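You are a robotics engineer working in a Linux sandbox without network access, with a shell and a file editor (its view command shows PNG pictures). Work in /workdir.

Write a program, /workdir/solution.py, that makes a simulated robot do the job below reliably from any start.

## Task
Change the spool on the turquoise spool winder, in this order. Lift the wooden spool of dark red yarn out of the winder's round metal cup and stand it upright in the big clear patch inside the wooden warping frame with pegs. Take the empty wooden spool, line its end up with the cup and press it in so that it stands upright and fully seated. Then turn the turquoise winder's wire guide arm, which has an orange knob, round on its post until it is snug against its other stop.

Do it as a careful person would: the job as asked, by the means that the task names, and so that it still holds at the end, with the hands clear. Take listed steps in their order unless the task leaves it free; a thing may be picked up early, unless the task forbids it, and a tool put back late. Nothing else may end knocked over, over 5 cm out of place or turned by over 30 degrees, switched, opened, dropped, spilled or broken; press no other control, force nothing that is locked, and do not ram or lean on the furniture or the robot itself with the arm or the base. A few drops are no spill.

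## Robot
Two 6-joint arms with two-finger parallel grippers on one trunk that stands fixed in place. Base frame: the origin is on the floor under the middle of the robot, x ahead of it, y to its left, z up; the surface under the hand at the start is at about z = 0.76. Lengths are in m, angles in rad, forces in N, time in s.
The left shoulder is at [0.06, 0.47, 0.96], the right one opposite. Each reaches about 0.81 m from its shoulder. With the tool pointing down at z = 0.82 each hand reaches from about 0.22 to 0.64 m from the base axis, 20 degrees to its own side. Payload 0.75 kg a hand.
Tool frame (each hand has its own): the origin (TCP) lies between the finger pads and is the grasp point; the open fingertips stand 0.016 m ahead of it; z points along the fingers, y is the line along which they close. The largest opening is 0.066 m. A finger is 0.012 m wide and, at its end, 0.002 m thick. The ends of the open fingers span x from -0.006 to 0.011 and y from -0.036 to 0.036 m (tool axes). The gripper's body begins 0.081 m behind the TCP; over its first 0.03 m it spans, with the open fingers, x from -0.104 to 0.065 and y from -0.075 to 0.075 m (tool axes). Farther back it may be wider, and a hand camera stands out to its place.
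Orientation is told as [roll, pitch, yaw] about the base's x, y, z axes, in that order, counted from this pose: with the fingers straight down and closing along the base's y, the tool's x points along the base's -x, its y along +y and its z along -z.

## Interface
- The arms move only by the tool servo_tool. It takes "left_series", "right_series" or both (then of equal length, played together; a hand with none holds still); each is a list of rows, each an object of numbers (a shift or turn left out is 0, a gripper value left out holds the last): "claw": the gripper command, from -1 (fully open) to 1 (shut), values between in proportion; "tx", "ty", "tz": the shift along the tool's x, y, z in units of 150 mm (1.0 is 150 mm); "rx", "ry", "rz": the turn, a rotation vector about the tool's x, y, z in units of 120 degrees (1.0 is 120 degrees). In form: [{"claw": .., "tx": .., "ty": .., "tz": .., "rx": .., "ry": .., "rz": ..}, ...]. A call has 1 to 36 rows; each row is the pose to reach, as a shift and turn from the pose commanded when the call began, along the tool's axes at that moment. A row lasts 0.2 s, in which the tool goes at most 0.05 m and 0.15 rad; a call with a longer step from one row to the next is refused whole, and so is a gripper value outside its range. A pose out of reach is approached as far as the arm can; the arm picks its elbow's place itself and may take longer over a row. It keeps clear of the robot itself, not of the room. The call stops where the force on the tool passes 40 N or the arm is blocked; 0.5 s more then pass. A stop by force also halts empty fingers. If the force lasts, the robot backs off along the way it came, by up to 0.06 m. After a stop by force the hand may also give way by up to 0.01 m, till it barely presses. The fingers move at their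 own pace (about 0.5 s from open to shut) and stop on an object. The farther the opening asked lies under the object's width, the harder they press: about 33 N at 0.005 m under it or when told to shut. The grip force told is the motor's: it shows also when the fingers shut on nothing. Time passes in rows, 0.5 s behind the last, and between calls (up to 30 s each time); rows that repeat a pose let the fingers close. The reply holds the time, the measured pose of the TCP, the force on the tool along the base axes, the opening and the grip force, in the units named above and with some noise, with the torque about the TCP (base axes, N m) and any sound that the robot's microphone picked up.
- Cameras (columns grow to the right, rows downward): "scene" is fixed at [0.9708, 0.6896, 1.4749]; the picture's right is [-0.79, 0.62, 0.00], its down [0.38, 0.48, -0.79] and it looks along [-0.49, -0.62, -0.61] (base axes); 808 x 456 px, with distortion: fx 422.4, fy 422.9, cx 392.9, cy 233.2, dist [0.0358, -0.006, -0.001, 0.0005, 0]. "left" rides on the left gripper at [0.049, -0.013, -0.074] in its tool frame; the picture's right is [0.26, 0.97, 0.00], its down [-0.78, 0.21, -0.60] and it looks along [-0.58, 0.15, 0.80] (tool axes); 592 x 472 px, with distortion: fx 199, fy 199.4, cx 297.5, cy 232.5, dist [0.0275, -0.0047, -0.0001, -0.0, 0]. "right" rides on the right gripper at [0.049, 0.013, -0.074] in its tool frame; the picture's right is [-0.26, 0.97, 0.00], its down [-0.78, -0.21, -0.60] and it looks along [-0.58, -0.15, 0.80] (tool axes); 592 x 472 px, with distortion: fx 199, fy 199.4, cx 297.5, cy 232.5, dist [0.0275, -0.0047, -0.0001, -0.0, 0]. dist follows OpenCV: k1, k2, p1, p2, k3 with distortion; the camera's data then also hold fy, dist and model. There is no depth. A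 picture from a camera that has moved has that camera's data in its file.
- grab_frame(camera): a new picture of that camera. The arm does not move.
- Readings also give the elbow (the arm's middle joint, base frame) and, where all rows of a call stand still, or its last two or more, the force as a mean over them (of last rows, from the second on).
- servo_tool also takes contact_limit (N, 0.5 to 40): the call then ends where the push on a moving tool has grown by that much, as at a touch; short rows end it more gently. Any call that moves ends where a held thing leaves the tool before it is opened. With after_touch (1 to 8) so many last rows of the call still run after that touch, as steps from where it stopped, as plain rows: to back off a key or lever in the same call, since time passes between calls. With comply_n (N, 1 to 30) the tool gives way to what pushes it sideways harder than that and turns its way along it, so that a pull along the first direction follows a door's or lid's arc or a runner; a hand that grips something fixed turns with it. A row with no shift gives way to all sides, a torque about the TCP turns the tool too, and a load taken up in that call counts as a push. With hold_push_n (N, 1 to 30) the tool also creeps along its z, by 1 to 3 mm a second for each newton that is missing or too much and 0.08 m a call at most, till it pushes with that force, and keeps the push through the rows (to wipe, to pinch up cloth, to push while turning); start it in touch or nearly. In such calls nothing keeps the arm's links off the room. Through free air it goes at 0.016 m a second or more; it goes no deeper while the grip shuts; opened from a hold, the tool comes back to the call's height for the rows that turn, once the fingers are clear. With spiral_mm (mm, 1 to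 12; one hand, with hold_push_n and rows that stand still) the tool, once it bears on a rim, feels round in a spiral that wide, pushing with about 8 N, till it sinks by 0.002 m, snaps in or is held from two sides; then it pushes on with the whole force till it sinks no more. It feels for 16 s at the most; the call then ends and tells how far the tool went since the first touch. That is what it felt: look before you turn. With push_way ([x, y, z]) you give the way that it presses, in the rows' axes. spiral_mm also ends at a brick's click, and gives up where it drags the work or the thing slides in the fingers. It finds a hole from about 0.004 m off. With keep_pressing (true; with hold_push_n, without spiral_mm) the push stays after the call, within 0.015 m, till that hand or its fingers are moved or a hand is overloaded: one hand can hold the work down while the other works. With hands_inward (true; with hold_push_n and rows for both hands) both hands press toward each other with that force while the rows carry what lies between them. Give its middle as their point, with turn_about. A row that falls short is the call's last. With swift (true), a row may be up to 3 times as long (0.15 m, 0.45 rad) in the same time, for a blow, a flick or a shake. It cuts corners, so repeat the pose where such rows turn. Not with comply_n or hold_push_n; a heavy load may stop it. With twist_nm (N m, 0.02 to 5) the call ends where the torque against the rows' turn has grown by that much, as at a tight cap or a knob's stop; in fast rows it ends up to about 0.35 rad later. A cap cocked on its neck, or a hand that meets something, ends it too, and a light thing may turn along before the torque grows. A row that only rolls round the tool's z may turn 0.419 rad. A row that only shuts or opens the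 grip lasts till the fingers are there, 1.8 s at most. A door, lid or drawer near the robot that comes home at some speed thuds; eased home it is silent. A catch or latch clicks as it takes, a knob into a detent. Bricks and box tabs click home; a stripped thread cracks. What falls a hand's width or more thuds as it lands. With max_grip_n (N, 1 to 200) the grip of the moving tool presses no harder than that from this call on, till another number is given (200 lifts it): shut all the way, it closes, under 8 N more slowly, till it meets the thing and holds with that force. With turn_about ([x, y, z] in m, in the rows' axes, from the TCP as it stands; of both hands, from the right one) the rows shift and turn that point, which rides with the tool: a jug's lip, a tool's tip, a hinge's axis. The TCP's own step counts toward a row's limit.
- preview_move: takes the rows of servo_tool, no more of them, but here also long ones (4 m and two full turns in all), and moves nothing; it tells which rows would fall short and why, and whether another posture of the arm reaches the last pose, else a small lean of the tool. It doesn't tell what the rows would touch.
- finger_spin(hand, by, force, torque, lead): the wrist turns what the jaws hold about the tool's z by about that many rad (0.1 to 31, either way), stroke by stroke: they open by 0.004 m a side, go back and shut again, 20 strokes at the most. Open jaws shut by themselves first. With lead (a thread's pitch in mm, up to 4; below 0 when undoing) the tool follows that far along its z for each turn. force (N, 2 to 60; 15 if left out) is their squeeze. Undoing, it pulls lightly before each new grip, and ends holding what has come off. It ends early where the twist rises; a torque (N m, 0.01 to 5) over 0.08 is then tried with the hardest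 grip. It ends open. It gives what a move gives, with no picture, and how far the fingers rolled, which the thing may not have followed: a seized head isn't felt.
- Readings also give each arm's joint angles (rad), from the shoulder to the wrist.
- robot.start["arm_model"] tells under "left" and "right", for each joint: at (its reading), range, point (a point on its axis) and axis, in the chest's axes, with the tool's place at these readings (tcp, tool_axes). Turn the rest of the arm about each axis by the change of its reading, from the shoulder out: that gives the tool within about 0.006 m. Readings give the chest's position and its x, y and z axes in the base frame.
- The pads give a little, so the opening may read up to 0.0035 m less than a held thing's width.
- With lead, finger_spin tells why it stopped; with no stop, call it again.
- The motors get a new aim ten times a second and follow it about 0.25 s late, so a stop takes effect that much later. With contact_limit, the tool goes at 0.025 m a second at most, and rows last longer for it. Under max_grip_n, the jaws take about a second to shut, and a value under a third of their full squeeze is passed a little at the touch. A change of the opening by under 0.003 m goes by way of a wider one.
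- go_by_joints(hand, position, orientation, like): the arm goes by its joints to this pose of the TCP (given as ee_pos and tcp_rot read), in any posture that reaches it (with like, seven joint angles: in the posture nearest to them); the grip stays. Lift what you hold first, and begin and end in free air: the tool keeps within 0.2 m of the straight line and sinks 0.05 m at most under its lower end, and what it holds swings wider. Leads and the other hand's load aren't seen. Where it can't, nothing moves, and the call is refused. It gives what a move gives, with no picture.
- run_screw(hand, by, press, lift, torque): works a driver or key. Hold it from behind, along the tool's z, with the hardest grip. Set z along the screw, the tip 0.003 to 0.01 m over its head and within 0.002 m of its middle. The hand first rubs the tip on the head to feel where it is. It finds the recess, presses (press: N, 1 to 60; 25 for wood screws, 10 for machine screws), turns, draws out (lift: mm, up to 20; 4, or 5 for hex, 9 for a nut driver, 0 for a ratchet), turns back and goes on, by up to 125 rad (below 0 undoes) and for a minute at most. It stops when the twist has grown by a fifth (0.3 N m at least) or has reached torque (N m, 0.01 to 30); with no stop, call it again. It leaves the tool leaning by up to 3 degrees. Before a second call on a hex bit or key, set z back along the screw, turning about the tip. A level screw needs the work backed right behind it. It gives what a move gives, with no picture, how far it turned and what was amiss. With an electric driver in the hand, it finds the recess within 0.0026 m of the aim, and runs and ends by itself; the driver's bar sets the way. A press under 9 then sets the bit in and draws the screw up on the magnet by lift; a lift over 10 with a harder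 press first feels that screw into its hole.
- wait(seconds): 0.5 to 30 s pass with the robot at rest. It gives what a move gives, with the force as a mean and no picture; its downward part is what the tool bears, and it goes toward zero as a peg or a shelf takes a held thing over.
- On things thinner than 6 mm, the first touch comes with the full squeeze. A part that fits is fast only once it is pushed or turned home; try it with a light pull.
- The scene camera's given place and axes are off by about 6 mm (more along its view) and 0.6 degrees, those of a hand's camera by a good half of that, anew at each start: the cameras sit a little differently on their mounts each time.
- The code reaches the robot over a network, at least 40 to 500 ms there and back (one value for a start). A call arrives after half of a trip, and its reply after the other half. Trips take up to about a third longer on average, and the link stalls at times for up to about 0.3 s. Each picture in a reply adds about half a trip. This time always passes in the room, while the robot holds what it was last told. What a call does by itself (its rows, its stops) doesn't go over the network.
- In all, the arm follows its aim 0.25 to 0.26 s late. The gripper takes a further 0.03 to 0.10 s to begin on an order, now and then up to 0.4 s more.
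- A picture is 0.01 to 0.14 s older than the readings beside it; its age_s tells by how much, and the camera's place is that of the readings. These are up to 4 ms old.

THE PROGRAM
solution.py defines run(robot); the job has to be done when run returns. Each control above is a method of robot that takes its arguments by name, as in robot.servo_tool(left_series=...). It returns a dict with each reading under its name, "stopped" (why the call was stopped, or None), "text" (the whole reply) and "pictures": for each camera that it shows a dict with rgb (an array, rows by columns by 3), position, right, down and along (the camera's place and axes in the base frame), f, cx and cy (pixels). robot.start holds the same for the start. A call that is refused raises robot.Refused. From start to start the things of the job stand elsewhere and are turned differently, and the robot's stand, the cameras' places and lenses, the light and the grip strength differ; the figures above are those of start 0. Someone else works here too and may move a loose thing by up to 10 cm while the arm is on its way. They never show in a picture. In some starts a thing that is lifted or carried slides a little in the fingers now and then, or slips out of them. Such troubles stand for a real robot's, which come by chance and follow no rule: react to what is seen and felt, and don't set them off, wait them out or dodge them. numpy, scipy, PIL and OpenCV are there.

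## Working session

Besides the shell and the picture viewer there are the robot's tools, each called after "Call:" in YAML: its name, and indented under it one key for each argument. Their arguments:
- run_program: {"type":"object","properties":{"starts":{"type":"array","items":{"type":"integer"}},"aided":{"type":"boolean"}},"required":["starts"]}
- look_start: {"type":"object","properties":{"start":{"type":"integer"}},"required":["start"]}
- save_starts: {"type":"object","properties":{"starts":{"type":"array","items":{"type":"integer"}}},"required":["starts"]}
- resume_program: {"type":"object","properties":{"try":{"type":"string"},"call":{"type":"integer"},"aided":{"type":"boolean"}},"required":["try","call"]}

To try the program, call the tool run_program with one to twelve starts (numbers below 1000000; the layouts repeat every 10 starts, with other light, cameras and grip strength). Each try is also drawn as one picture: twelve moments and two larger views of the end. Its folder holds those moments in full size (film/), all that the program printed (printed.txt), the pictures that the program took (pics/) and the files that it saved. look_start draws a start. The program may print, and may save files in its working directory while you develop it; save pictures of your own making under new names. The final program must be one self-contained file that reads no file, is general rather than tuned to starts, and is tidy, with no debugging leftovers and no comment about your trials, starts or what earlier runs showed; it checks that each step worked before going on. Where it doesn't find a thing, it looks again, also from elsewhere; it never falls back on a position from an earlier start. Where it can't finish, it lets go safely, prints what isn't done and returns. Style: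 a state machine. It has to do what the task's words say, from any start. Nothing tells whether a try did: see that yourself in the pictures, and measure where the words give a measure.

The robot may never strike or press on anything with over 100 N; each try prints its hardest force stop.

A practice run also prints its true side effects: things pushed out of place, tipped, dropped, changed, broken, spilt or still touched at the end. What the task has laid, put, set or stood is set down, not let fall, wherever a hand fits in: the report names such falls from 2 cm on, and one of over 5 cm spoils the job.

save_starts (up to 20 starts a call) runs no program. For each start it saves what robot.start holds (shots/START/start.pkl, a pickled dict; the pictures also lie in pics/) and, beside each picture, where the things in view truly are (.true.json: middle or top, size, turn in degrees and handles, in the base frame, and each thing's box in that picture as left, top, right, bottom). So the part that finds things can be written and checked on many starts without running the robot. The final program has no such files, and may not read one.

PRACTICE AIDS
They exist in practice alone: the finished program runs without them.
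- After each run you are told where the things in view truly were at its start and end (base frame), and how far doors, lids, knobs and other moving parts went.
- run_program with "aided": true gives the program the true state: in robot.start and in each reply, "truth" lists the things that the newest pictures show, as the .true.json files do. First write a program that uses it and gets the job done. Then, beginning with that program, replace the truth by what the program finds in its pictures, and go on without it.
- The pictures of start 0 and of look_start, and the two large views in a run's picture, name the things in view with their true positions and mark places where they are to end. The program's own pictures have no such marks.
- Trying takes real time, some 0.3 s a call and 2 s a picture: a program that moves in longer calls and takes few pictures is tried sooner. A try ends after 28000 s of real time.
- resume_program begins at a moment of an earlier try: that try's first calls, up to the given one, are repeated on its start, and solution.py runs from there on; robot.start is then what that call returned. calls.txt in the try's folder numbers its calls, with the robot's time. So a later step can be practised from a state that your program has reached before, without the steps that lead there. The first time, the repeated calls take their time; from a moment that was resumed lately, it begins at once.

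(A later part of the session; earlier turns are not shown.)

View /tmp/z.png

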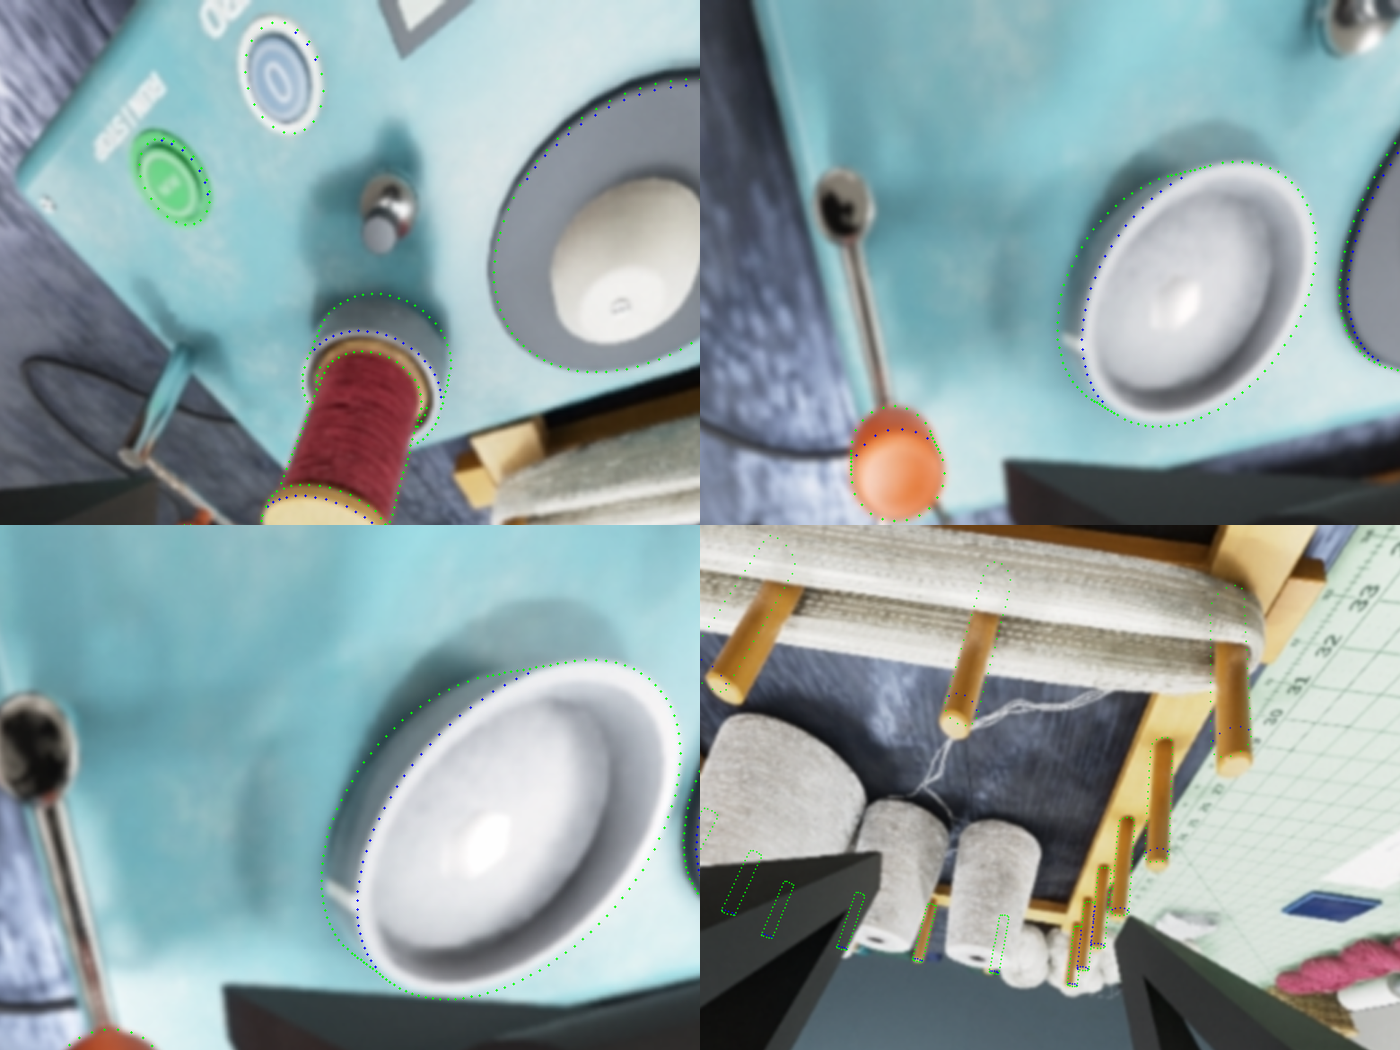

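```bash
cd /workdir/dev; ls -la; cat build.py; cat vis.py
```

```text
total 120
drwxr-xr-x 2 agent agent  4096 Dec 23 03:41 .
drwxr-xr-x 7 agent agent  4096 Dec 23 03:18 ..
-rw-r--r-- 1 agent agent  5936 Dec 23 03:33 arm.py
-rw-r--r-- 1 agent agent  1782 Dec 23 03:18 base0.py
-rw-r--r-- 1 agent agent   230 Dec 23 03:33 build.py
-rw-r--r-- 1 agent agent  1232 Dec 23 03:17 common.py
-rw-r--r-- 1 agent agent  2092 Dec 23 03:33 dbg.py
-rw-r--r-- 1 agent agent   482 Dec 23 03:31 dr.py
-rw-r--r-- 1 agent agent  1696 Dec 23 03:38 ex.py
-rw-r--r-- 1 agent agent  2731 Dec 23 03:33 find.py
-rw-r--r-- 1 agent agent   779 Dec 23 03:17 g1.py
-rw-r--r-- 1 agent agent  2010 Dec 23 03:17 g2.py
-rw-r--r-- 1 agent agent   890 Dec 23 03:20 g3.py
-rw-r--r-- 1 agent agent   772 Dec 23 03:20 g4.py
-rw-r--r-- 1 agent agent  1399 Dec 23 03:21 g5.py
-rw-r--r-- 1 agent agent  2243 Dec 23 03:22 g6.py
-rw-r--r-- 1 agent agent  1624 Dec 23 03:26 g7.py
-rw-r--r-- 1 agent agent  6169 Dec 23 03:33 job.py
-rw-r--r-- 1 agent agent   715 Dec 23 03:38 kin.py
-rw-r--r-- 1 agent agent   478 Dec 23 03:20 mont.py
-rw-r--r-- 1 agent agent  1074 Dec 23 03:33 show.py
-rw-r--r-- 1 agent agent  1173 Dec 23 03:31 t1.py
-rw-r--r-- 1 agent agent  1380 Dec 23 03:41 t2.py
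-rw-r--r-- 1 agent agent   333 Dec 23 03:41 t3.py
-rw-r--r-- 1 agent agent 15747 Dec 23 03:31 vis.py
import sys
def body(f): s=open('/workdir/dev/'+f).read(); return s.split('# ---\n',1)[-1].strip('\n')
fs=['vis.py','find.py','arm.py','job.py']+sys.argv[1:]
open('/workdir/solution.py','w').write('\n\n\n'.join(map(body,fs))+'\n')
import cv2
import numpy as np
from collections import namedtuple
from scipy.spatial.transform import Rotation as Rot

UP = np.array([0.0, 0.0, 1.0])
TABLE = 0.76

# Things are modelled as groups of parallel cylinders, each in the thing's own axes.
Part = namedtuple("Part", "radius low high stuff x y", defaults=(0.0, 0.0))
SPOOL_R, SPOOL_H, HEAD_MIDDLE = 0.029, 0.103, 0.0995
FOOT = Part(0.0288, 0.0005, 0.0145, "wood")
HEAD = Part(0.0288, 0.0968, 0.1027, "wood")
FULL = (FOOT, Part(0.0262, FOOT.high, HEAD.low, "yarn"), HEAD)
EMPTY = (FOOT, Part(0.013, FOOT.high, HEAD.low, "wood"), HEAD)

# The winder's origin is the middle of its cup's floor.
CUP_FLOOR = 0.076
CUP = Part(0.036, -0.012, 0.014, "grey")
WINDER = (CUP,
          Part(0.050, -0.014, -0.010, "grey", 0.0, 0.115),
          Part(0.015, -0.014, -0.012, "green", -0.110, -0.040),
          Part(0.014, -0.014, -0.012, "grey", -0.110, 0.025))
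POST = np.array([-0.050, -0.105, 0.0])
KNOB = Part(0.010, 0.080, 0.100, "orange")
KNOB_ARM, GUIDE_SWING = 0.050, np.radians(75)

# The warping frame's origin is its middle on the table.
FRAME_X, FRAME_Y = 0.225, 0.260
PEG = Part(0.008, 0.040, 0.142, "wood")
FRAME = tuple([PEG._replace(x=x, y=y) for x in np.linspace(-FRAME_X, FRAME_X, 6) for y in (-FRAME_Y, FRAME_Y)]
              + [PEG._replace(x=x, y=y) for x in (-FRAME_X, FRAME_X) for y in (-FRAME_Y / 2, 0.0, FRAME_Y / 2)])

# Outline of a finger's end in tool axes, y counted from its pad: near edge, tip, far edge.
FINGER = np.array([[[0.0180, 0.0168, -0.0262], [0.0098, 0.0001, 0.0134]],
                   [[0.0108, -0.0007, 0.0132], [-0.0004, -0.0010, 0.0126]],
                   [[-0.0008, -0.0007, 0.0099], [-0.0149, 0.0030, -0.0314]]])


def unit(v):
    v = np.asarray(v, float)
    return v / np.maximum(np.linalg.norm(v, axis=-1, keepdims=True), 1e-12)


def angle(a, b):
    return float(np.arccos(np.clip(unit(a) @ unit(b), -1.0, 1.0)))


def turn(rotvec):
    return Rot.from_rotvec(rotvec).as_matrix()


def turn_onto(a, b):
    """The smallest rotation that takes direction a to direction b."""
    return turn(unit(np.cross(a, b)) * angle(a, b))


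def heading(yaw):
    return np.stack([np.cos(yaw), np.sin(yaw), 0 * yaw], -1)


def bearing_of(v):
    return float(np.arctan2(v[1], v[0]))


def ramp(x, zero, one):
    return np.clip((x - zero) / (one - zero), 0.0, 1.0)


def lattice(spans, step):
    """Offsets on a grid that reaches the given spans to both sides of zero."""
    axes = [step * np.arange(-round(s / step), round(s / step) + 1) for s in spans]
    return np.stack(np.meshgrid(*axes, indexing="ij"), -1).reshape(-1, len(spans))


def sample(image, uv):
    """Bilinear values of an image at pixel places of any shape."""
    flat = np.clip(uv.reshape(-1, 2), -9, 9999).astype(np.float32)
    count = len(flat)
    flat = np.concatenate([flat, np.zeros((-count % 1024 or 1024, 2), np.float32)]).reshape(-1, 1024, 2)
    out = cv2.remap(image, flat, None, cv2.INTER_LINEAR, borderMode=cv2.BORDER_REPLICATE)
    return out.reshape((-1,) + image.shape[2:])[:count].reshape(uv.shape[:-1] + image.shape[2:])


class View:
    """A picture with its camera, and how much each pixel looks like each stuff."""

    def __init__(self, picture):
        self.eye = np.array(picture["position"], float)
        self.axes = np.array([picture["right"], picture["down"], picture["along"]], float)
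        self.focal = np.array([picture["f"], picture.get("fy", picture["f"])], float)
        self.centre = np.array([picture["cx"], picture["cy"]], float)
        self.dist = np.array(picture.get("dist", np.zeros(5)), float)
        self.rgb = cv2.GaussianBlur(np.asarray(picture["rgb"], np.float32) / 255, (0, 0), 0.7)
        self.size = np.array(self.rgb.shape[1::-1])
        self.open = np.ones(self.rgb.shape[:2], np.float32)
        r, g, b = np.moveaxis(self.rgb, -1, 0)
        top = self.rgb.max(-1) + 0.05
        hue = np.degrees(np.arctan2(np.sqrt(3) * (g - b), 2 * r - g - b))
        warm = (r - b) / top
        stuff = {
            "wood": ramp(warm, 0.05, 0.30) * ramp(hue, 14, 24) * ramp(hue, 80, 64),
            "yarn": ramp((r - g) / top, 0.15, 0.40) * ramp(hue, 14, 4) * ramp(hue, -45, -30),
            "orange": ramp(warm, 0.15, 0.35) * ramp(hue, 2, 8) * ramp(hue, 32, 25),
            "turquoise": ramp((g - r) / top, 0.05, 0.16) * ramp(np.abs(hue % 360 - 182), 35, 22),
            "green": ramp((g - b) / top, 0.04, 0.2) * ramp(np.abs(hue - 130), 35, 22),
        }
        stuff["grey"] = 1 - np.max(list(stuff.values()), 0)
        self.stuff = {name: like.astype(np.float32) for name, like in stuff.items()}

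    def project(self, points):
        """Pixel places of points; those out of the lens's field land far outside the picture."""
        c = (np.asarray(points, float) - self.eye) @ self.axes.T
        depth = np.maximum(c[..., 2], 1e-4)
        x, y = c[..., 0] / depth, c[..., 1] / depth
        k1, k2, p1, p2, k3 = self.dist
        rr = np.minimum(x * x + y * y, 4.5)
        gain = 1 + rr * (k1 + rr * (k2 + rr * k3))
        xs, ys = np.clip(x, -2, 2), np.clip(y, -2, 2)
        u = x * gain + 2 * p1 * xs * ys + p2 * (rr + 2 * xs * xs)
        v = y * gain + 2 * p2 * xs * ys + p1 * (rr + 2 * ys * ys)
        return np.stack([u, v], -1) * self.focal + self.centre

    def shows(self, uv):
        inside = np.all((uv >= 1) & (uv <= self.size - 2), -1)
        return inside & (sample(self.open, uv) > 0.5)

    def scale(self, point):
        """Pixels per metre at a point."""
        return self.focal[0] / max((point - self.eye) @ self.axes[2], 0.03)


class Pose:
    """Where a thing is; after a fit also the share of its outline that is in view and that lies on edges."""

    def __init__(self, origin, axes=np.eye(3), match=0.0, seen=0.0):
        self.origin, self.axes, self.match, self.seen = np.asarray(origin, float), axes, match, seen
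        self.axis = axes[:, 2]

    def at(self, height):
        return self.origin + height * self.axis

    def place(self, point):
        return self.origin + np.asarray(point) @ self.axes.T

    def local(self, point):
        return (point - self.origin) @ self.axes

    def shifted(self, shift):
        return Pose(self.origin + shift, self.axes)

    def carrying(self, other):
        """The outer pose of what lies at other in this pose's axes."""
        return Pose(self.place(other.origin), self.axes @ other.axes, other.match, other.seen)

    def inverse(self):
        return Pose(-self.origin @ self.axes, self.axes.T)


def first_hit(parts, eye, points):
    """Index of the cylinder that the ray from eye to each point meets first, or -1; in the thing's axes."""
    d = points - eye
    a = d[:, 0] ** 2 + d[:, 1] ** 2 + 1e-12
    dz = np.where(np.abs(d[:, 2]) < 1e-9, 1e-9, d[:, 2])
    best, index = np.full(len(d), np.inf), np.full(len(d), -1)
    for i, part in enumerate(parts):
        off = eye[:2] - (part.x, part.y)
        b = d[:, :2] @ off
        disc = b * b - a * (off @ off - part.radius ** 2)
        root = np.sqrt(np.maximum(disc, 0))
        t_low, t_high = (part.low - eye[2]) / dz, (part.high - eye[2]) / dz
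        enter = np.maximum((-b - root) / a, np.minimum(t_low, t_high))
        leave = np.minimum((-b + root) / a, np.maximum(t_low, t_high))
        hit = (disc > 0) & (enter < leave) & (enter > 0) & (enter < best)
        best, index = np.where(hit, enter, best), np.where(hit, i, index)
    return index


def cylinder_edges(part, eye, spacing):
    """Rows of point, direction and way out for the rims and flanks that a cylinder turns to the eye."""
    base = np.array([part.x, part.y, 0.0])
    off = eye - base
    bearing = np.arctan2(off[1], off[0])
    limb = np.arccos(min(1.0, part.radius / (np.hypot(off[0], off[1]) + 1e-9)))
    phi = np.linspace(-np.pi, np.pi, max(12, int(2 * np.pi * part.radius / spacing)), endpoint=False)
    out, near = heading(bearing + phi), np.abs(phi) < limb
    rows = []
    for z, sign in ((part.low, -1), (part.high, 1)):
        rim = np.c_[base + part.radius * out + z * UP, np.cross(UP, out), np.where(near[:, None], sign * UP, out)]
        rows.append(rim[near | (sign * (eye[2] - z) > 0)])
    z = np.arange(part.low + spacing / 2, part.high, spacing)
    for side in (-limb, limb) if limb else ():
        out = heading(np.full(len(z), bearing + side))
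        rows.append(np.c_[base + part.radius * out + z[:, None] * UP, 0 * out + UP, out])
    return np.concatenate(rows)


class Outline:
    """Points on the edges that a view shows of a thing, with their outward normals in the picture."""

    def __init__(self, view, parts, pose, spacing):
        eye = pose.local(view.eye)
        rows = [cylinder_edges(part, eye, spacing) for part in parts]
        part = np.repeat(np.arange(len(parts)), [len(r) for r in rows])
        point, along, away = np.split(np.concatenate(rows), 3, 1)
        across = unit(np.cross(point - eye, along))
        across *= np.sign(np.sum(across * away, 1))[:, None]
        keep = first_hit(parts, eye, point - 0.0007 * across) == part
        outer = first_hit(parts, eye, point + 0.0007 * across)
        names = np.array([p.stuff for p in parts] + [""])
        self.stuff = names[part[keep]]
        self.border = names[outer[keep]] != self.stuff
        self.points = pose.place(point[keep])
        self.uv = view.project(self.points)
        tangent = unit(view.project(pose.place((point + 1e-4 * along)[keep])) - self.uv)
        outward = view.project(pose.place((point + 1e-4 * across)[keep])) - self.uv
        normal = tangent[:, ::-1] * [1, -1]
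        self.normal = normal * np.sign(np.sum(normal * outward, 1))[:, None]


def contrast(view, outline, shifts, reach):
    """For each shift of a body, how well its stuffs end at its outline, from -1 to 1."""
    total, count = np.zeros(len(shifts)), np.zeros(len(shifts))
    for name in set(outline.stuff):
        pick = outline.border & (outline.stuff == name)
        uv = view.project(outline.points[pick] + shifts[:, None])
        step = reach * outline.normal[pick]
        seen = view.shows(uv)
        total += np.sum(seen * (sample(view.stuff[name], uv - step) - sample(view.stuff[name], uv + step)), 1)
        count += seen.sum(1)
    return total / np.maximum(count, 0.6 * outline.border.sum() + 1)


def edge_offsets(view, outline, window):
    """For each outline point, how far along its normal the picture's edge lies, and how clear that is."""
    steps = np.arange(-window - 2.0, window + 2.25, 0.5)
    uv = outline.uv[:, None] + steps[None, :, None] * outline.normal[:, None]
    colour = sample(view.rgb, uv)
    grey = colour.mean(-1, keepdims=True)
    colour = np.concatenate([grey, 2.0 * (colour - grey)], -1)
    like = np.zeros(uv.shape[:2])
    for name in set(outline.stuff):
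        like[outline.stuff == name] = sample(view.stuff[name], uv[outline.stuff == name])
    sharp = np.linalg.norm(colour[:, 6:-2] - colour[:, 2:-6], axis=-1)
    inner, outer = like[:, :-8], like[:, 8:]
    fits = np.where(outline.border[:, None], ramp(inner - outer, -0.1, 0.5) * ramp(inner, 0.0, 0.3),
                    ramp(np.minimum(inner, outer), 0.0, 0.5) * ramp(np.abs(inner - outer), 0.8, 0.4))
    steps = steps[4:-4]
    merit = sharp * fits * view.shows(uv[:, 4:-4])
    best = np.argmax(merit * np.exp(-0.5 * (steps / window) ** 2), 1)
    near = np.abs(steps - steps[best][:, None]) <= 1.5
    peak = np.max(sharp * near, 1, keepdims=True)
    weight = np.maximum(sharp - 0.7 * peak, 0) * near + 1e-12
    clear = ramp(merit[np.arange(len(best)), best], 0.01, 0.07) * view.shows(outline.uv)
    return weight @ steps / weight.sum(1), clear


def refine(view, parts, pose, slack=(0.03, 0.03, 0.03, 0.2, 0.2, 0.2), first=0.006):
    """Pulls a thing's outline onto the edges; slack tells how far its place and turn may be off."""
    pivot = (parts[0].low + parts[-1].high) / 2 * UP
    middle, axes = pose.place(pivot), pose.axes
    stiff = 4 / np.array(slack) ** 2
    scale = view.scale(middle)
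    for window in np.maximum(first * scale * np.array([1, 1, 0.7, 0.5, 0.35, 0.25, 0, 0, 0]), 2.5):
        outline = Outline(view, parts, Pose(middle - axes @ pivot, axes), max(0.0015, 2.5 / scale))
        offset, clear = edge_offsets(view, outline, round(2 * window) / 2)
        trust = clear * np.where(outline.border, 1.0, 0.4 * (window < 4))
        arm = outline.points - middle
        moves = [e + 0 * arm for e in np.eye(3)] + [np.cross(e, arm) for e in np.eye(3)]
        slope = np.stack([np.sum((view.project(outline.points + 1e-5 * m) - outline.uv) * outline.normal, 1)
                          for m in moves], 1) / 1e-5
        back = np.r_[pose.place(pivot) - middle, Rot.from_matrix(pose.axes @ axes.T).as_rotvec()]
        step = np.zeros(6)
        for width in (0.8, 0.5, 0.3, 0.25):
            w = trust / (1 + ((offset - slope @ step) / (width * window)) ** 2) ** 2
            step = np.linalg.solve(slope.T @ (slope * w[:, None]) + np.diag(stiff),
                                   slope.T @ (w * offset) + stiff * back)
        middle, axes = middle + step[:3], turn(step[3:]) @ axes
    shown = view.shows(outline.uv) & outline.border
    on_edge = shown & (np.abs(offset - slope @ step) < 1.3) & (clear > 0.4)
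    return Pose(middle - axes @ pivot, axes, on_edge.sum() / max(shown.sum(), 1),
                shown.sum() / max(outline.border.sum(), 1))


def seek(view, parts, pose, spans, step):
    """How well a thing's outline fits the colours at best within spans of a pose, and where."""
    shifts = lattice(spans, step)
    scale = view.scale(pose.at(parts[-1].high / 2))
    outline = Outline(view, parts, pose, max(0.004, 4 / scale))
    score = contrast(view, outline, shifts, max(1.5, 0.8 * step * scale))
    return float(score.max()), pose.shifted(shifts[np.argmax(score)])


def best_of(results):
    return max(results, key=lambda result: result[0], default=(-1.0, None))


def comb(view, parts, pose, spans, step):
    """Like seek over a wide stretch of the table, tile by tile since the outline changes with the place."""
    tile = 16 * step
    poses = [pose.shifted(shift) for shift in lattice((spans[0], spans[1], 0), tile)]
    corners = lattice((tile / 2, tile / 2, 0), tile / 2)
    return [seek(view, parts, p, (tile / 2, tile / 2, spans[2]), step) for p in poses
            if view.shows(view.project(p.at(parts[-1].high / 2) + corners)).any()]


def finger_edges(width):
    """Points on the outline of both fingers' ends in tool axes, each with its direction and an inner point."""
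    rows = []
    for side in (-1, 1):
        ends = (FINGER + [0, width / 2, 0]) * [1, side, 1]
        for (a, b), count in zip(ends, (14, 8, 14)):
            rows += [(a + t * (b - a), unit(b - a), ends.mean((0, 1))) for t in np.linspace(0.1, 0.9, count)]
    return np.array(rows).transpose(1, 0, 2)


def mount_error(views, width):
    """How far a hand's camera sits off its given place, from where its views (in tool axes) show the fingers."""
    points, along, inner = finger_edges(width)
    view = views[0]
    uv = view.project(points)
    normal = unit(view.project(points + 1e-4 * along) - uv)[:, ::-1] * [1, -1]
    normal *= np.sign(np.sum(normal * (uv - view.project(inner)), 1))[:, None]
    light = np.mean([np.log(v.rgb.max(-1) + 0.05) for v in views], 0)
    best = np.zeros(3)
    for span, step, reach in ((0.009, 0.001, 2.0), (0.0016, 0.0002, 1.0)):
        errors = best + lattice([span] * 3, step)
        uv = view.project(points - errors[:, None])
        rise = sample(light, uv + reach * normal) - sample(light, uv - reach * normal)
        score = np.mean(np.sqrt(np.maximum(rise, 0)), 1)
        best = errors[np.argmax(score)]
    return best, score.max()
```

```bash
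cd /workdir/dev; cat find.py; cat arm.py; cat job.py; cat dbg.py; cat kin.py
```

```text
from vis import *
# ---
WORKPLACE = Pose([0.55, 0.1, TABLE])
WORKPLACE_SPANS = (0.32, 0.56, 0.0)
UPRIGHT = (0.03, 0.03, 0.0003, 0.003, 0.003, 0.2)


def knob_at(swing):
    """The guide arm's knob as a part of the winder, the arm being swung in from its outer stop."""
    x, y, _ = POST + KNOB_ARM * heading(swing)
    return KNOB._replace(x=x, y=y)


def guide_swing(view, winder, spool):
    """How well the knob shows and how far the guide arm is swung in."""
    scores = []
    for swing in np.radians(np.arange(-20.0, 96.0)):
        outline = Outline(view, spool + (knob_at(swing),), winder, 0.002)
        outline.border &= outline.stuff == "orange"
        scores.append((contrast(view, outline, np.zeros((1, 3)), 1.5)[0], swing))
    return best_of(scores)


def find_winder(view):
    """The winder, by the red spool in its cup and by the keys, plate and knob around it."""
    score, spool = best_of(comb(view, FULL[1:], WORKPLACE.shifted(CUP_FLOOR * UP), WORKPLACE_SPANS, 0.005))
    around = WINDER[1:] + (knob_at(0.0),)
    scores = []
    for yaw in np.radians(np.arange(-180, 180, 2)):
        pose = Pose(spool.origin, turn(yaw * UP))
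        scores.append((np.mean([seek(view, (part,), pose, (0.004, 0.004, 0), 0.002)[0] for part in around]), pose))
    score2, pose = best_of(scores)
    return score, score2, refine(view, WINDER + (knob_at(0.0),) + FULL, pose, UPRIGHT)


def find_frame(view, near, span):
    """The warping frame, where most of its pegs fall on what looks like pegs."""
    step, reach = 0.005, span + np.hypot(FRAME_X, FRAME_Y)
    tiles = int(np.ceil(reach / (16 * step)))
    cells = step * np.stack(np.meshgrid(np.arange(16), np.arange(16), [0]), -1).reshape(-1, 3)
    corner = np.r_[near[:2] - 16 * step * tiles, TABLE]
    pegs = np.zeros((32 * tiles, 32 * tiles), np.float32)
    for row, column in np.ndindex(2 * tiles, 2 * tiles):
        pose = Pose(corner + step * np.array([16 * column + 8, 16 * row + 8, 0]))
        outline = Outline(view, (PEG._replace(low=0.075),), pose, 0.006)
        score = contrast(view, outline, cells - [8 * step, 8 * step, 0], max(1.5, step * view.scale(pose.at(0.1))))
        pegs[16 * row:16 * row + 16, 16 * column:16 * column + 16] = score.reshape(16, 16)
    pegs = cv2.dilate(np.maximum(pegs, 0), np.ones((3, 3), np.uint8))
    middles = np.r_[near[:2], TABLE] + lattice((span, span, 0), step)
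    layout = np.array([(peg.x, peg.y, 0.0) for peg in FRAME])
    scores = []
    for yaw in np.radians(np.arange(-90, 90)):
        score = sample(pegs, (middles[:, None] + layout @ turn(yaw * UP).T - corner)[..., :2] / step).mean(1)
        scores.append((score.max(), Pose(middles[np.argmax(score)], turn(yaw * UP))))
    return best_of(scores)
from vis import *
# ---
SHOULDER = {"left": np.array([0.06, 0.47, 0.96]), "right": np.array([0.06, -0.47, 0.96])}
FINGERS_DOWN = np.diag([-1.0, 1.0, -1.0])
WRIST_TO_TCP, EASY_REACH = 0.2, 0.58
OPENING = 0.066
OPEN, SHUT = -1.0, 1.0


def tool_axes(yaw, tilt):
    """Fingers closing level, tilted from straight down towards the given bearing."""
    return turn(yaw * UP) @ turn([0, -tilt, 0]) @ FINGERS_DOWN


def claw_for(width):
    return 1 - 2 * width / OPENING


class Arm:
    """One arm with its camera. Poses are those of the true tool, as far as the pictures have told them."""

    def __init__(self, robot, side):
        self.robot, self.side, self.shoulder = robot, side, SHOULDER[side]
        self.reply = robot.start
        self.aim = self.reading
        self.skew = np.eye(3)
        picture = robot.start["pictures"].get(side) or robot.grab_frame(camera=side)["pictures"][side]
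        view = View(picture)
        self.mount = self.reading.inverse().carrying(Pose(view.eye, Rot.from_matrix(view.axes.T).as_matrix()))
        self.mount_error = np.zeros(3)

    @property
    def reading(self):
        axes = Rot.from_euler("xyz", self.reply[self.side + "_tcp_rot"]).as_matrix() @ FINGERS_DOWN
        return Pose(self.reply[self.side + "_ee_pos"], axes)

    @property
    def pose(self):
        return Pose(self.reading.origin, self.reading.axes @ self.skew)

    @property
    def width(self):
        return self.reply[self.side + "_grip_width"]

    def bearing(self, point):
        return bearing_of(point - self.shoulder)

    def send(self, aims, claw=None, pace=0.035, dwell=0, **options):
        """Commands poses one after the other along straight lines; tells whether the arm ran to the end."""
        path, last = [], self.aim
        for aim in aims:
            shift, spin = aim.origin - last.origin, Rot.from_matrix(aim.axes @ last.axes.T).as_rotvec()
            count = int(max(np.linalg.norm(shift) / pace, np.linalg.norm(spin) / 0.12)) + 1
            path += [Pose(last.origin + t * shift, turn(t * spin) @ last.axes) for t in np.arange(1, count + 1) / count]
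            last = aim
        path += [last] * dwell
        for first in range(0, len(path), 36):
            rows = []
            for pose in path[first:first + 36]:
                spin = Rot.from_matrix(self.aim.axes.T @ pose.axes).as_rotvec()
                values = np.r_[self.aim.local(pose.origin) / 0.15, spin / np.radians(120)]
                rows.append(dict(zip(("tx", "ty", "tz", "rx", "ry", "rz"), values.tolist())))
                if claw is not None:
                    rows[-1]["claw"] = float(claw)
            self.reply = self.robot.servo_tool(**{self.side + "_series": rows}, **options)
            self.aim = self.reading if self.reply["stopped"] else pose
            if self.reply["stopped"]:
                return False
        return True

    def go(self, *poses, **options):
        return self.send([Pose(p.origin, p.axes @ self.skew.T) for p in poses], **options)

    def nudge(self, shift, **options):
        return self.send([self.aim.shifted(shift)], **options)

    def grip(self, claw, **options):
        return self.send([self.aim], claw=claw, dwell=2, **options)

    def settle(self, goal, within=(0.0015, 0.0008, 0.0025), tries=7):
        """Leads the command past the joints' friction till the tool is within (outward, sideways, up) of goal."""
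        ways = turn(self.bearing(goal.origin) * UP)
        for _ in range(tries):
            miss = (goal.origin - self.pose.origin) @ ways
            spin = Rot.from_matrix(goal.axes @ self.pose.axes.T).as_rotvec()
            off = np.abs(miss) > within
            if not off.any() and np.linalg.norm(spin) < np.radians(1.0):
                return True
            lead = (self.aim.origin - self.pose.origin) @ ways
            lead = np.where(off & (lead * miss < 0), 0.0, np.clip(lead, -0.016, 0.016))
            twist = np.clip(Rot.from_matrix(self.aim.axes @ self.reading.axes.T).as_rotvec(), -0.03, 0.03)
            self.send([Pose(goal.origin + ways @ lead, turn(twist) @ goal.axes @ self.skew.T)], pace=0.012, dwell=1)
        return False

    def view(self, picture):
        """A picture of this hand's camera, placed by the true tool pose, with the fingers masked out."""
        view = View(picture)
        read = Pose(view.eye, Rot.from_matrix(view.axes.T).as_matrix()).carrying(self.mount.inverse())
        view.tool = Pose(read.origin, read.axes @ self.skew)
        camera = view.tool.carrying(self.mount.shifted(self.mount_error))
        view.eye, view.axes = camera.origin, camera.axes.T
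        corners = np.r_[FINGER.reshape(-1, 3), [[-0.022, 0.005, -0.06], [0.022, 0.025, -0.045], [0.0, 0.03, -0.06]]]
        for side in (-1, 1):
            uv = view.project(view.tool.place((corners + [0, self.width / 2, 0]) * [1, side, 1]))
            cv2.fillConvexPoly(view.open, cv2.convexHull(np.clip(uv, -3000, 3000).astype(np.int32)), 0)
        view.open = cv2.erode(view.open, np.ones((5, 5), np.uint8))
        return view

    def look(self):
        return self.view(self.robot.grab_frame(camera=self.side)["pictures"][self.side])

    def calibrate(self, views):
        """Finds where the camera really sits, from views in which the fingers are open."""
        for view in views:
            view.eye, view.axes = self.mount.origin, self.mount.axes.T
        error, score = mount_error(views, self.width)
        if score > 0.4:
            self.mount_error = error

    def align(self, view, fit, yaw=None):
        """Learns the tool's skew from a thing that stands upright (and has this yaw); gives the thing's pose."""
        fix = turn_onto(fit.axis, UP) if yaw is None else turn(yaw * UP) @ fit.axes.T
        self.skew = self.skew @ view.tool.axes.T @ fix @ view.tool.axes
        return Pose(view.tool.origin + fix @ (fit.origin - view.tool.origin), fix @ fit.axes, fit.match, fit.seen)
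from find import *
from arm import *
# ---
def sight(arm, parts, guess, span, view=None):
    view = view or arm.look()
    score, pose = seek(view, parts, guess, (span, span, min(span, 0.02)), span / 8)
    return view, refine(view, parts, pose)


def take(arm, parts, spool, tilt, yaw=None):
    axes = tool_axes(arm.bearing(spool.origin), tilt)
    for back, span in ((0.11, 0.025), (0.045, 0.012), (0.0, 0.008)):
        goal = Pose(spool.at(HEAD_MIDDLE) - back * axes[:, 2] - 0.001 * axes[:, 0], axes)
        if back > 0.1:
            arm.go(goal, claw=OPEN)
        else:
            arm.settle(goal)
        spool = arm.align(*sight(arm, parts, spool, span), yaw)
    arm.settle(Pose(spool.at(HEAD_MIDDLE) - 0.001 * axes[:, 0], axes))
    arm.grip(SHUT)
    view, fit = sight(arm, parts, spool, 0.006)
    print("  # head in tool", view.tool.local(fit.at(HEAD_MIDDLE)) * 1e3)
    return spool, view.tool.inverse().carrying(fit)


def rehold(arm, parts, hold):
    view = arm.look()
    view, fit = sight(arm, parts, view.tool.carrying(hold), 0.01, view)
    hold = view.tool.inverse().carrying(fit)
    print("  # head in tool", hold.at(HEAD_MIDDLE) * 1e3, np.degrees(hold.axis))
    return hold


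def hand_for(arm, hold, foot, tilt):
    axes = tool_axes(arm.bearing(foot), tilt)
    axes = turn_onto(axes @ hold.axis, UP) @ axes
    return Pose(foot - axes @ hold.origin, axes)


def run(robot):
    left, right = Arm(robot, "left"), Arm(robot, "right")
    scene = View(robot.start["pictures"]["scene"])
    _, _, winder = find_winder(scene)
    _, frame = find_frame(scene, np.array([0.8, 0.2, 0]), 0.3)
    empty = max((refine(scene, EMPTY, p, UPRIGHT) for s, p in comb(scene, EMPTY, WORKPLACE, WORKPLACE_SPANS, 0.005) if s > 0.45), key=lambda f: f.match)
    yaw = bearing_of(winder.axes[:, 0])
    tilt = np.radians(50)
    right.go(Pose([0.3, -0.42, 1.1], tool_axes(0.2, 0.2)))
    axes = tool_axes(left.bearing(winder.origin), np.radians(30))
    left.go(Pose(winder.at(0.1) - 0.13 * heading(left.bearing(winder.origin)) + 0.08 * UP, axes))
    left.calibrate([left.look(), left.view(robot.start["pictures"]["left"])])
    whole = FULL + WINDER + (knob_at(0.0),)
    near = left.align(*sight(left, whole, winder, 0.05), yaw)
    shift = (near.origin - winder.origin) * [1, 1, 0]
    frame, empty = frame.shifted(shift), empty.shifted(shift)
    patch = frame.place([-FRAME_X + 0.139, FRAME_Y - 0.14, 0])
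    left.go(Pose(patch + 0.28 * UP - 0.2 * heading(left.bearing(patch)), tool_axes(left.bearing(patch), np.radians(35))))
    frame = left.align(*sight(left, FRAME, frame, 0.03), bearing_of(frame.axes[:, 0]))
    patch = frame.place([-FRAME_X + 0.139, FRAME_Y - 0.14, 0])
    print("patch", patch * 1e3)
    cup, hold = take(left, whole, near, tilt, yaw)
    skew_cup = left.skew
    for k in range(4):
        left.nudge(0.008 * UP, pace=0.004)
    left.go(hand_for(left, hold, cup.at(0.05), tilt), pace=0.01)
    hold = rehold(left, FULL, hold)
    out = heading(left.bearing(patch))
    left.go(hand_for(left, hold, cup.at(0.09) - 0.08 * heading(left.bearing(cup.origin)), tilt), hand_for(left, hold, patch + 0.18 * UP - 0.2 * out, tilt), pace=0.025)
    hold = rehold(left, FULL, hold)
    frame = left.align(*sight(left, FRAME, frame, 0.02), bearing_of(frame.axes[:, 0]))
    patch = frame.place([-FRAME_X + 0.139, FRAME_Y - 0.14, 0])
    left.go(hand_for(left, hold, patch + 0.175 * UP - 0.085 * out, tilt), hand_for(left, hold, patch + 0.07 * UP, tilt), pace=0.02)
    left.settle(hand_for(left, hold, patch + 0.06 * UP, tilt), (0.003, 0.003, 0.01))
    robot.grab_frame(camera="scene")
    left.settle(hand_for(left, hold, patch + 0.015 * UP, tilt), (0.003, 0.003, 0.01))
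    hold = rehold(left, FULL, hold)
    for k in range(7):
        left.nudge(-0.004 * UP, pace=0.004)
    robot.grab_frame(camera="scene")
    hold = rehold(left, FULL, hold)
    left.send([left.reading])
    left.grip(OPEN)
    hold = rehold(left, FULL, hold)
    left.nudge(0.07 * UP, pace=0.015)
    left.nudge(0.09 * UP - 0.1 * out)
    sight(left, FULL, Pose(patch), 0.02)
    left.nudge(0.02 * UP - 0.2 * out)
    spot, hold = take(left, EMPTY, empty, tilt)
    left.nudge(0.05 * UP, pace=0.012)
    hold = rehold(left, EMPTY, hold)
    left.nudge(0.1 * UP)
    left.skew = skew_cup
    out = heading(left.bearing(cup.origin))
    left.go(hand_for(left, hold, cup.at(0.05) - 0.08 * out + 0.06 * np.cross(out, UP), tilt), pace=0.025)
    sight(left, WINDER + (knob_at(0.0),), cup, 0.01)
    left.go(hand_for(left, hold, cup.at(0.045), tilt), pace=0.02)
    hold = rehold(left, EMPTY, hold)
    left.settle(hand_for(left, hold, cup.at(0.024), tilt), (0.001, 0.0007, 0.004))
    hold = rehold(left, EMPTY, hold)
    for k in range(10):
        left.nudge(-0.005 * UP, pace=0.003)
    hold = rehold(left, EMPTY + (CUP,), hold)
    left.send([left.reading], pace=0.01)
    left.grip(OPEN)
    left.nudge(-0.08 * left.pose.axes[:, 2], pace=0.012)
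    whole = EMPTY + WINDER + (knob_at(0.0),)
    sight(left, whole, cup, 0.01)
    left.go(Pose([0.32, 0.25, 1.08], tool_axes(-0.7, 0.4)))
    knob = cup.place(POST + KNOB_ARM * heading(0.0) + 0.09 * UP)
    right.go(Pose(knob + [-0.05, 0.02, 0.1], tool_axes(yaw + 0.4, 0.1)))
    right.calibrate([right.look(), right.view(robot.start["pictures"]["right"])])
    w = right.align(*sight(right, whole, cup, 0.03), yaw)
    at = lambda a, up=0.0: Pose(w.place(POST + KNOB_ARM * heading(a) + (0.094 + up) * UP), tool_axes(yaw + a, 0.0))
    right.go(at(0.0, 0.05), claw=claw_for(0.045))
    w = right.align(*sight(right, whole, w, 0.01), yaw)
    right.settle(at(0.0, 0.03))
    right.settle(at(0.0))
    sight(right, whole, w, 0.01)
    right.grip(SHUT, max_grip_n=12)
    right.go(*[at(a) for a in np.radians(np.arange(5, 66, 5))])
    for a in (70, 75, 80, 85):
        right.go(at(np.radians(a)))
    right.send([right.reading])
    right.grip(claw_for(0.04))
    right.nudge(0.07 * UP, pace=0.012)
    sight(right, EMPTY + WINDER + (knob_at(GUIDE_SWING),), w, 0.01)
    right.go(Pose(knob + [-0.05, 0.02, 0.1], tool_axes(yaw + 0.4, 0.1)), claw=OPEN)
    sight(right, EMPTY + WINDER + (knob_at(GUIDE_SWING),), w, 0.01)
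# ---
import pickle as _pk
from PIL import Image as _Im
_LOG=[]; _N=[0]
np.set_printoptions(precision=1,suppress=True,linewidth=200)
_send=Arm.send
def _dsend(self,aims,**k):
    ok=_send(self,aims,**k); r=self.reply; h=self.side
    extra={a:b for a,b in r.items() if not a.startswith(('left_','right_','chest','left joints','right joints')) and a not in ('text','pictures','truth','clock','stopped')}
    tr=''
    for t in r.get('truth',[]):
        if t['name'] in ('full spool','empty spool'): tr+=' %s%s/%s'%(t['name'][0],t['centre'],t['tilt'])
        if t['name'].endswith('guide arm'): tr+=' g%s'%t['now']
    print('  #',h[0],'t%.1f'%r['clock'],self.pose.origin*1e3,'lead',(self.aim.origin-self.pose.origin)*1e3,'F',np.array(r[h+'_wrist_force']).round(0),'w%.1f/%.0f'%(self.width*1e3,r[h+'_gripper_force']),r['stopped'] or '',extra or '',tr)
    return ok
Arm.send=_dsend
_vinit=View.__init__
def _dinit(self,p):
    _vinit(self,p); self.pic=p; _N[0]+=1; self.n=_N[0]
View.__init__=_dinit
_refine=refine
def refine(view,parts,pose,*a,**k):
    f=_refine(view,parts,pose,*a,**k); t=getattr(view,'tool',None)
    _LOG.append(dict(n=view.n,pic=view.pic,eye=view.eye,axes=view.axes,open=np.packbits(view.open>0),tool=t and (t.origin,t.axes),parts=[tuple(p) for p in parts],prior=(pose.origin,pose.axes),fit=(f.origin,f.axes,f.match,f.seen)))
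    print('  # fit',len(_LOG)-1,'v%d'%view.n,len(parts),parts[min(1,len(parts)-1)].stuff,f.origin*1e3,np.degrees(Rot.from_matrix(f.axes).as_rotvec()),'m%.2f s%.2f'%(f.match,f.seen))
    return f
_align=Arm.align
def _dalign(self,*a,**k):
    p=_align(self,*a,**k); print('  # skew',self.side,np.degrees(Rot.from_matrix(self.skew).as_rotvec()),'->',p.origin*1e3,'mount',self.mount_error*1e3); return p
Arm.align=_dalign
_run=run
def run(robot):
    import sys,io
    real=sys.stdout; buf=sys.stdout=io.StringIO()
    try: _run(robot)
    finally:
        sys.stdout=real; open('trace.txt','w').write(buf.getvalue()); _pk.dump(_LOG,open('log.pkl','wb'))
        print('\n'.join(l for l in buf.getvalue().splitlines() if not l.startswith('  #')))
from vis import *
# ---
FINGERS_DOWN = np.diag([-1.0, 1.0, -1.0])
SH=np.array([0.06,0.47,0.96]); L1,L2,L3=0.3059,0.3000,0.1997
def ik(p,tilt,roll=0.0):
    d=np.array(p)-SH; r=np.hypot(d[0],d[1])-L3*np.sin(tilt); z=d[2]+L3*np.cos(tilt)
    b=np.arccos(np.clip((r*r+z*z-L1*L1-L2*L2)/(2*L1*L2),-1,1)); e=np.arctan2(z,r)+np.arctan2(L2*np.sin(b),L1+L2*np.cos(b))
    return np.array([bearing_of(d),e,-b,tilt-np.pi/2-e+b,roll])
def fk(q):
    a=np.cumsum(q[1:4]); L=np.array([L1,L2,L3])
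    return Pose(SH+heading(q[0])*(L@np.cos(a))+UP*(L@np.sin(a)),turn(q[0]*UP)@turn([0,-a[2]-np.pi/2,0])@FINGERS_DOWN@turn(q[4]*UP))
def rd(r):
    j=r['left_joint angles']; return np.array([-j[0],1.3749-j[1],0.196-j[3],-j[5],-j[6]])
```

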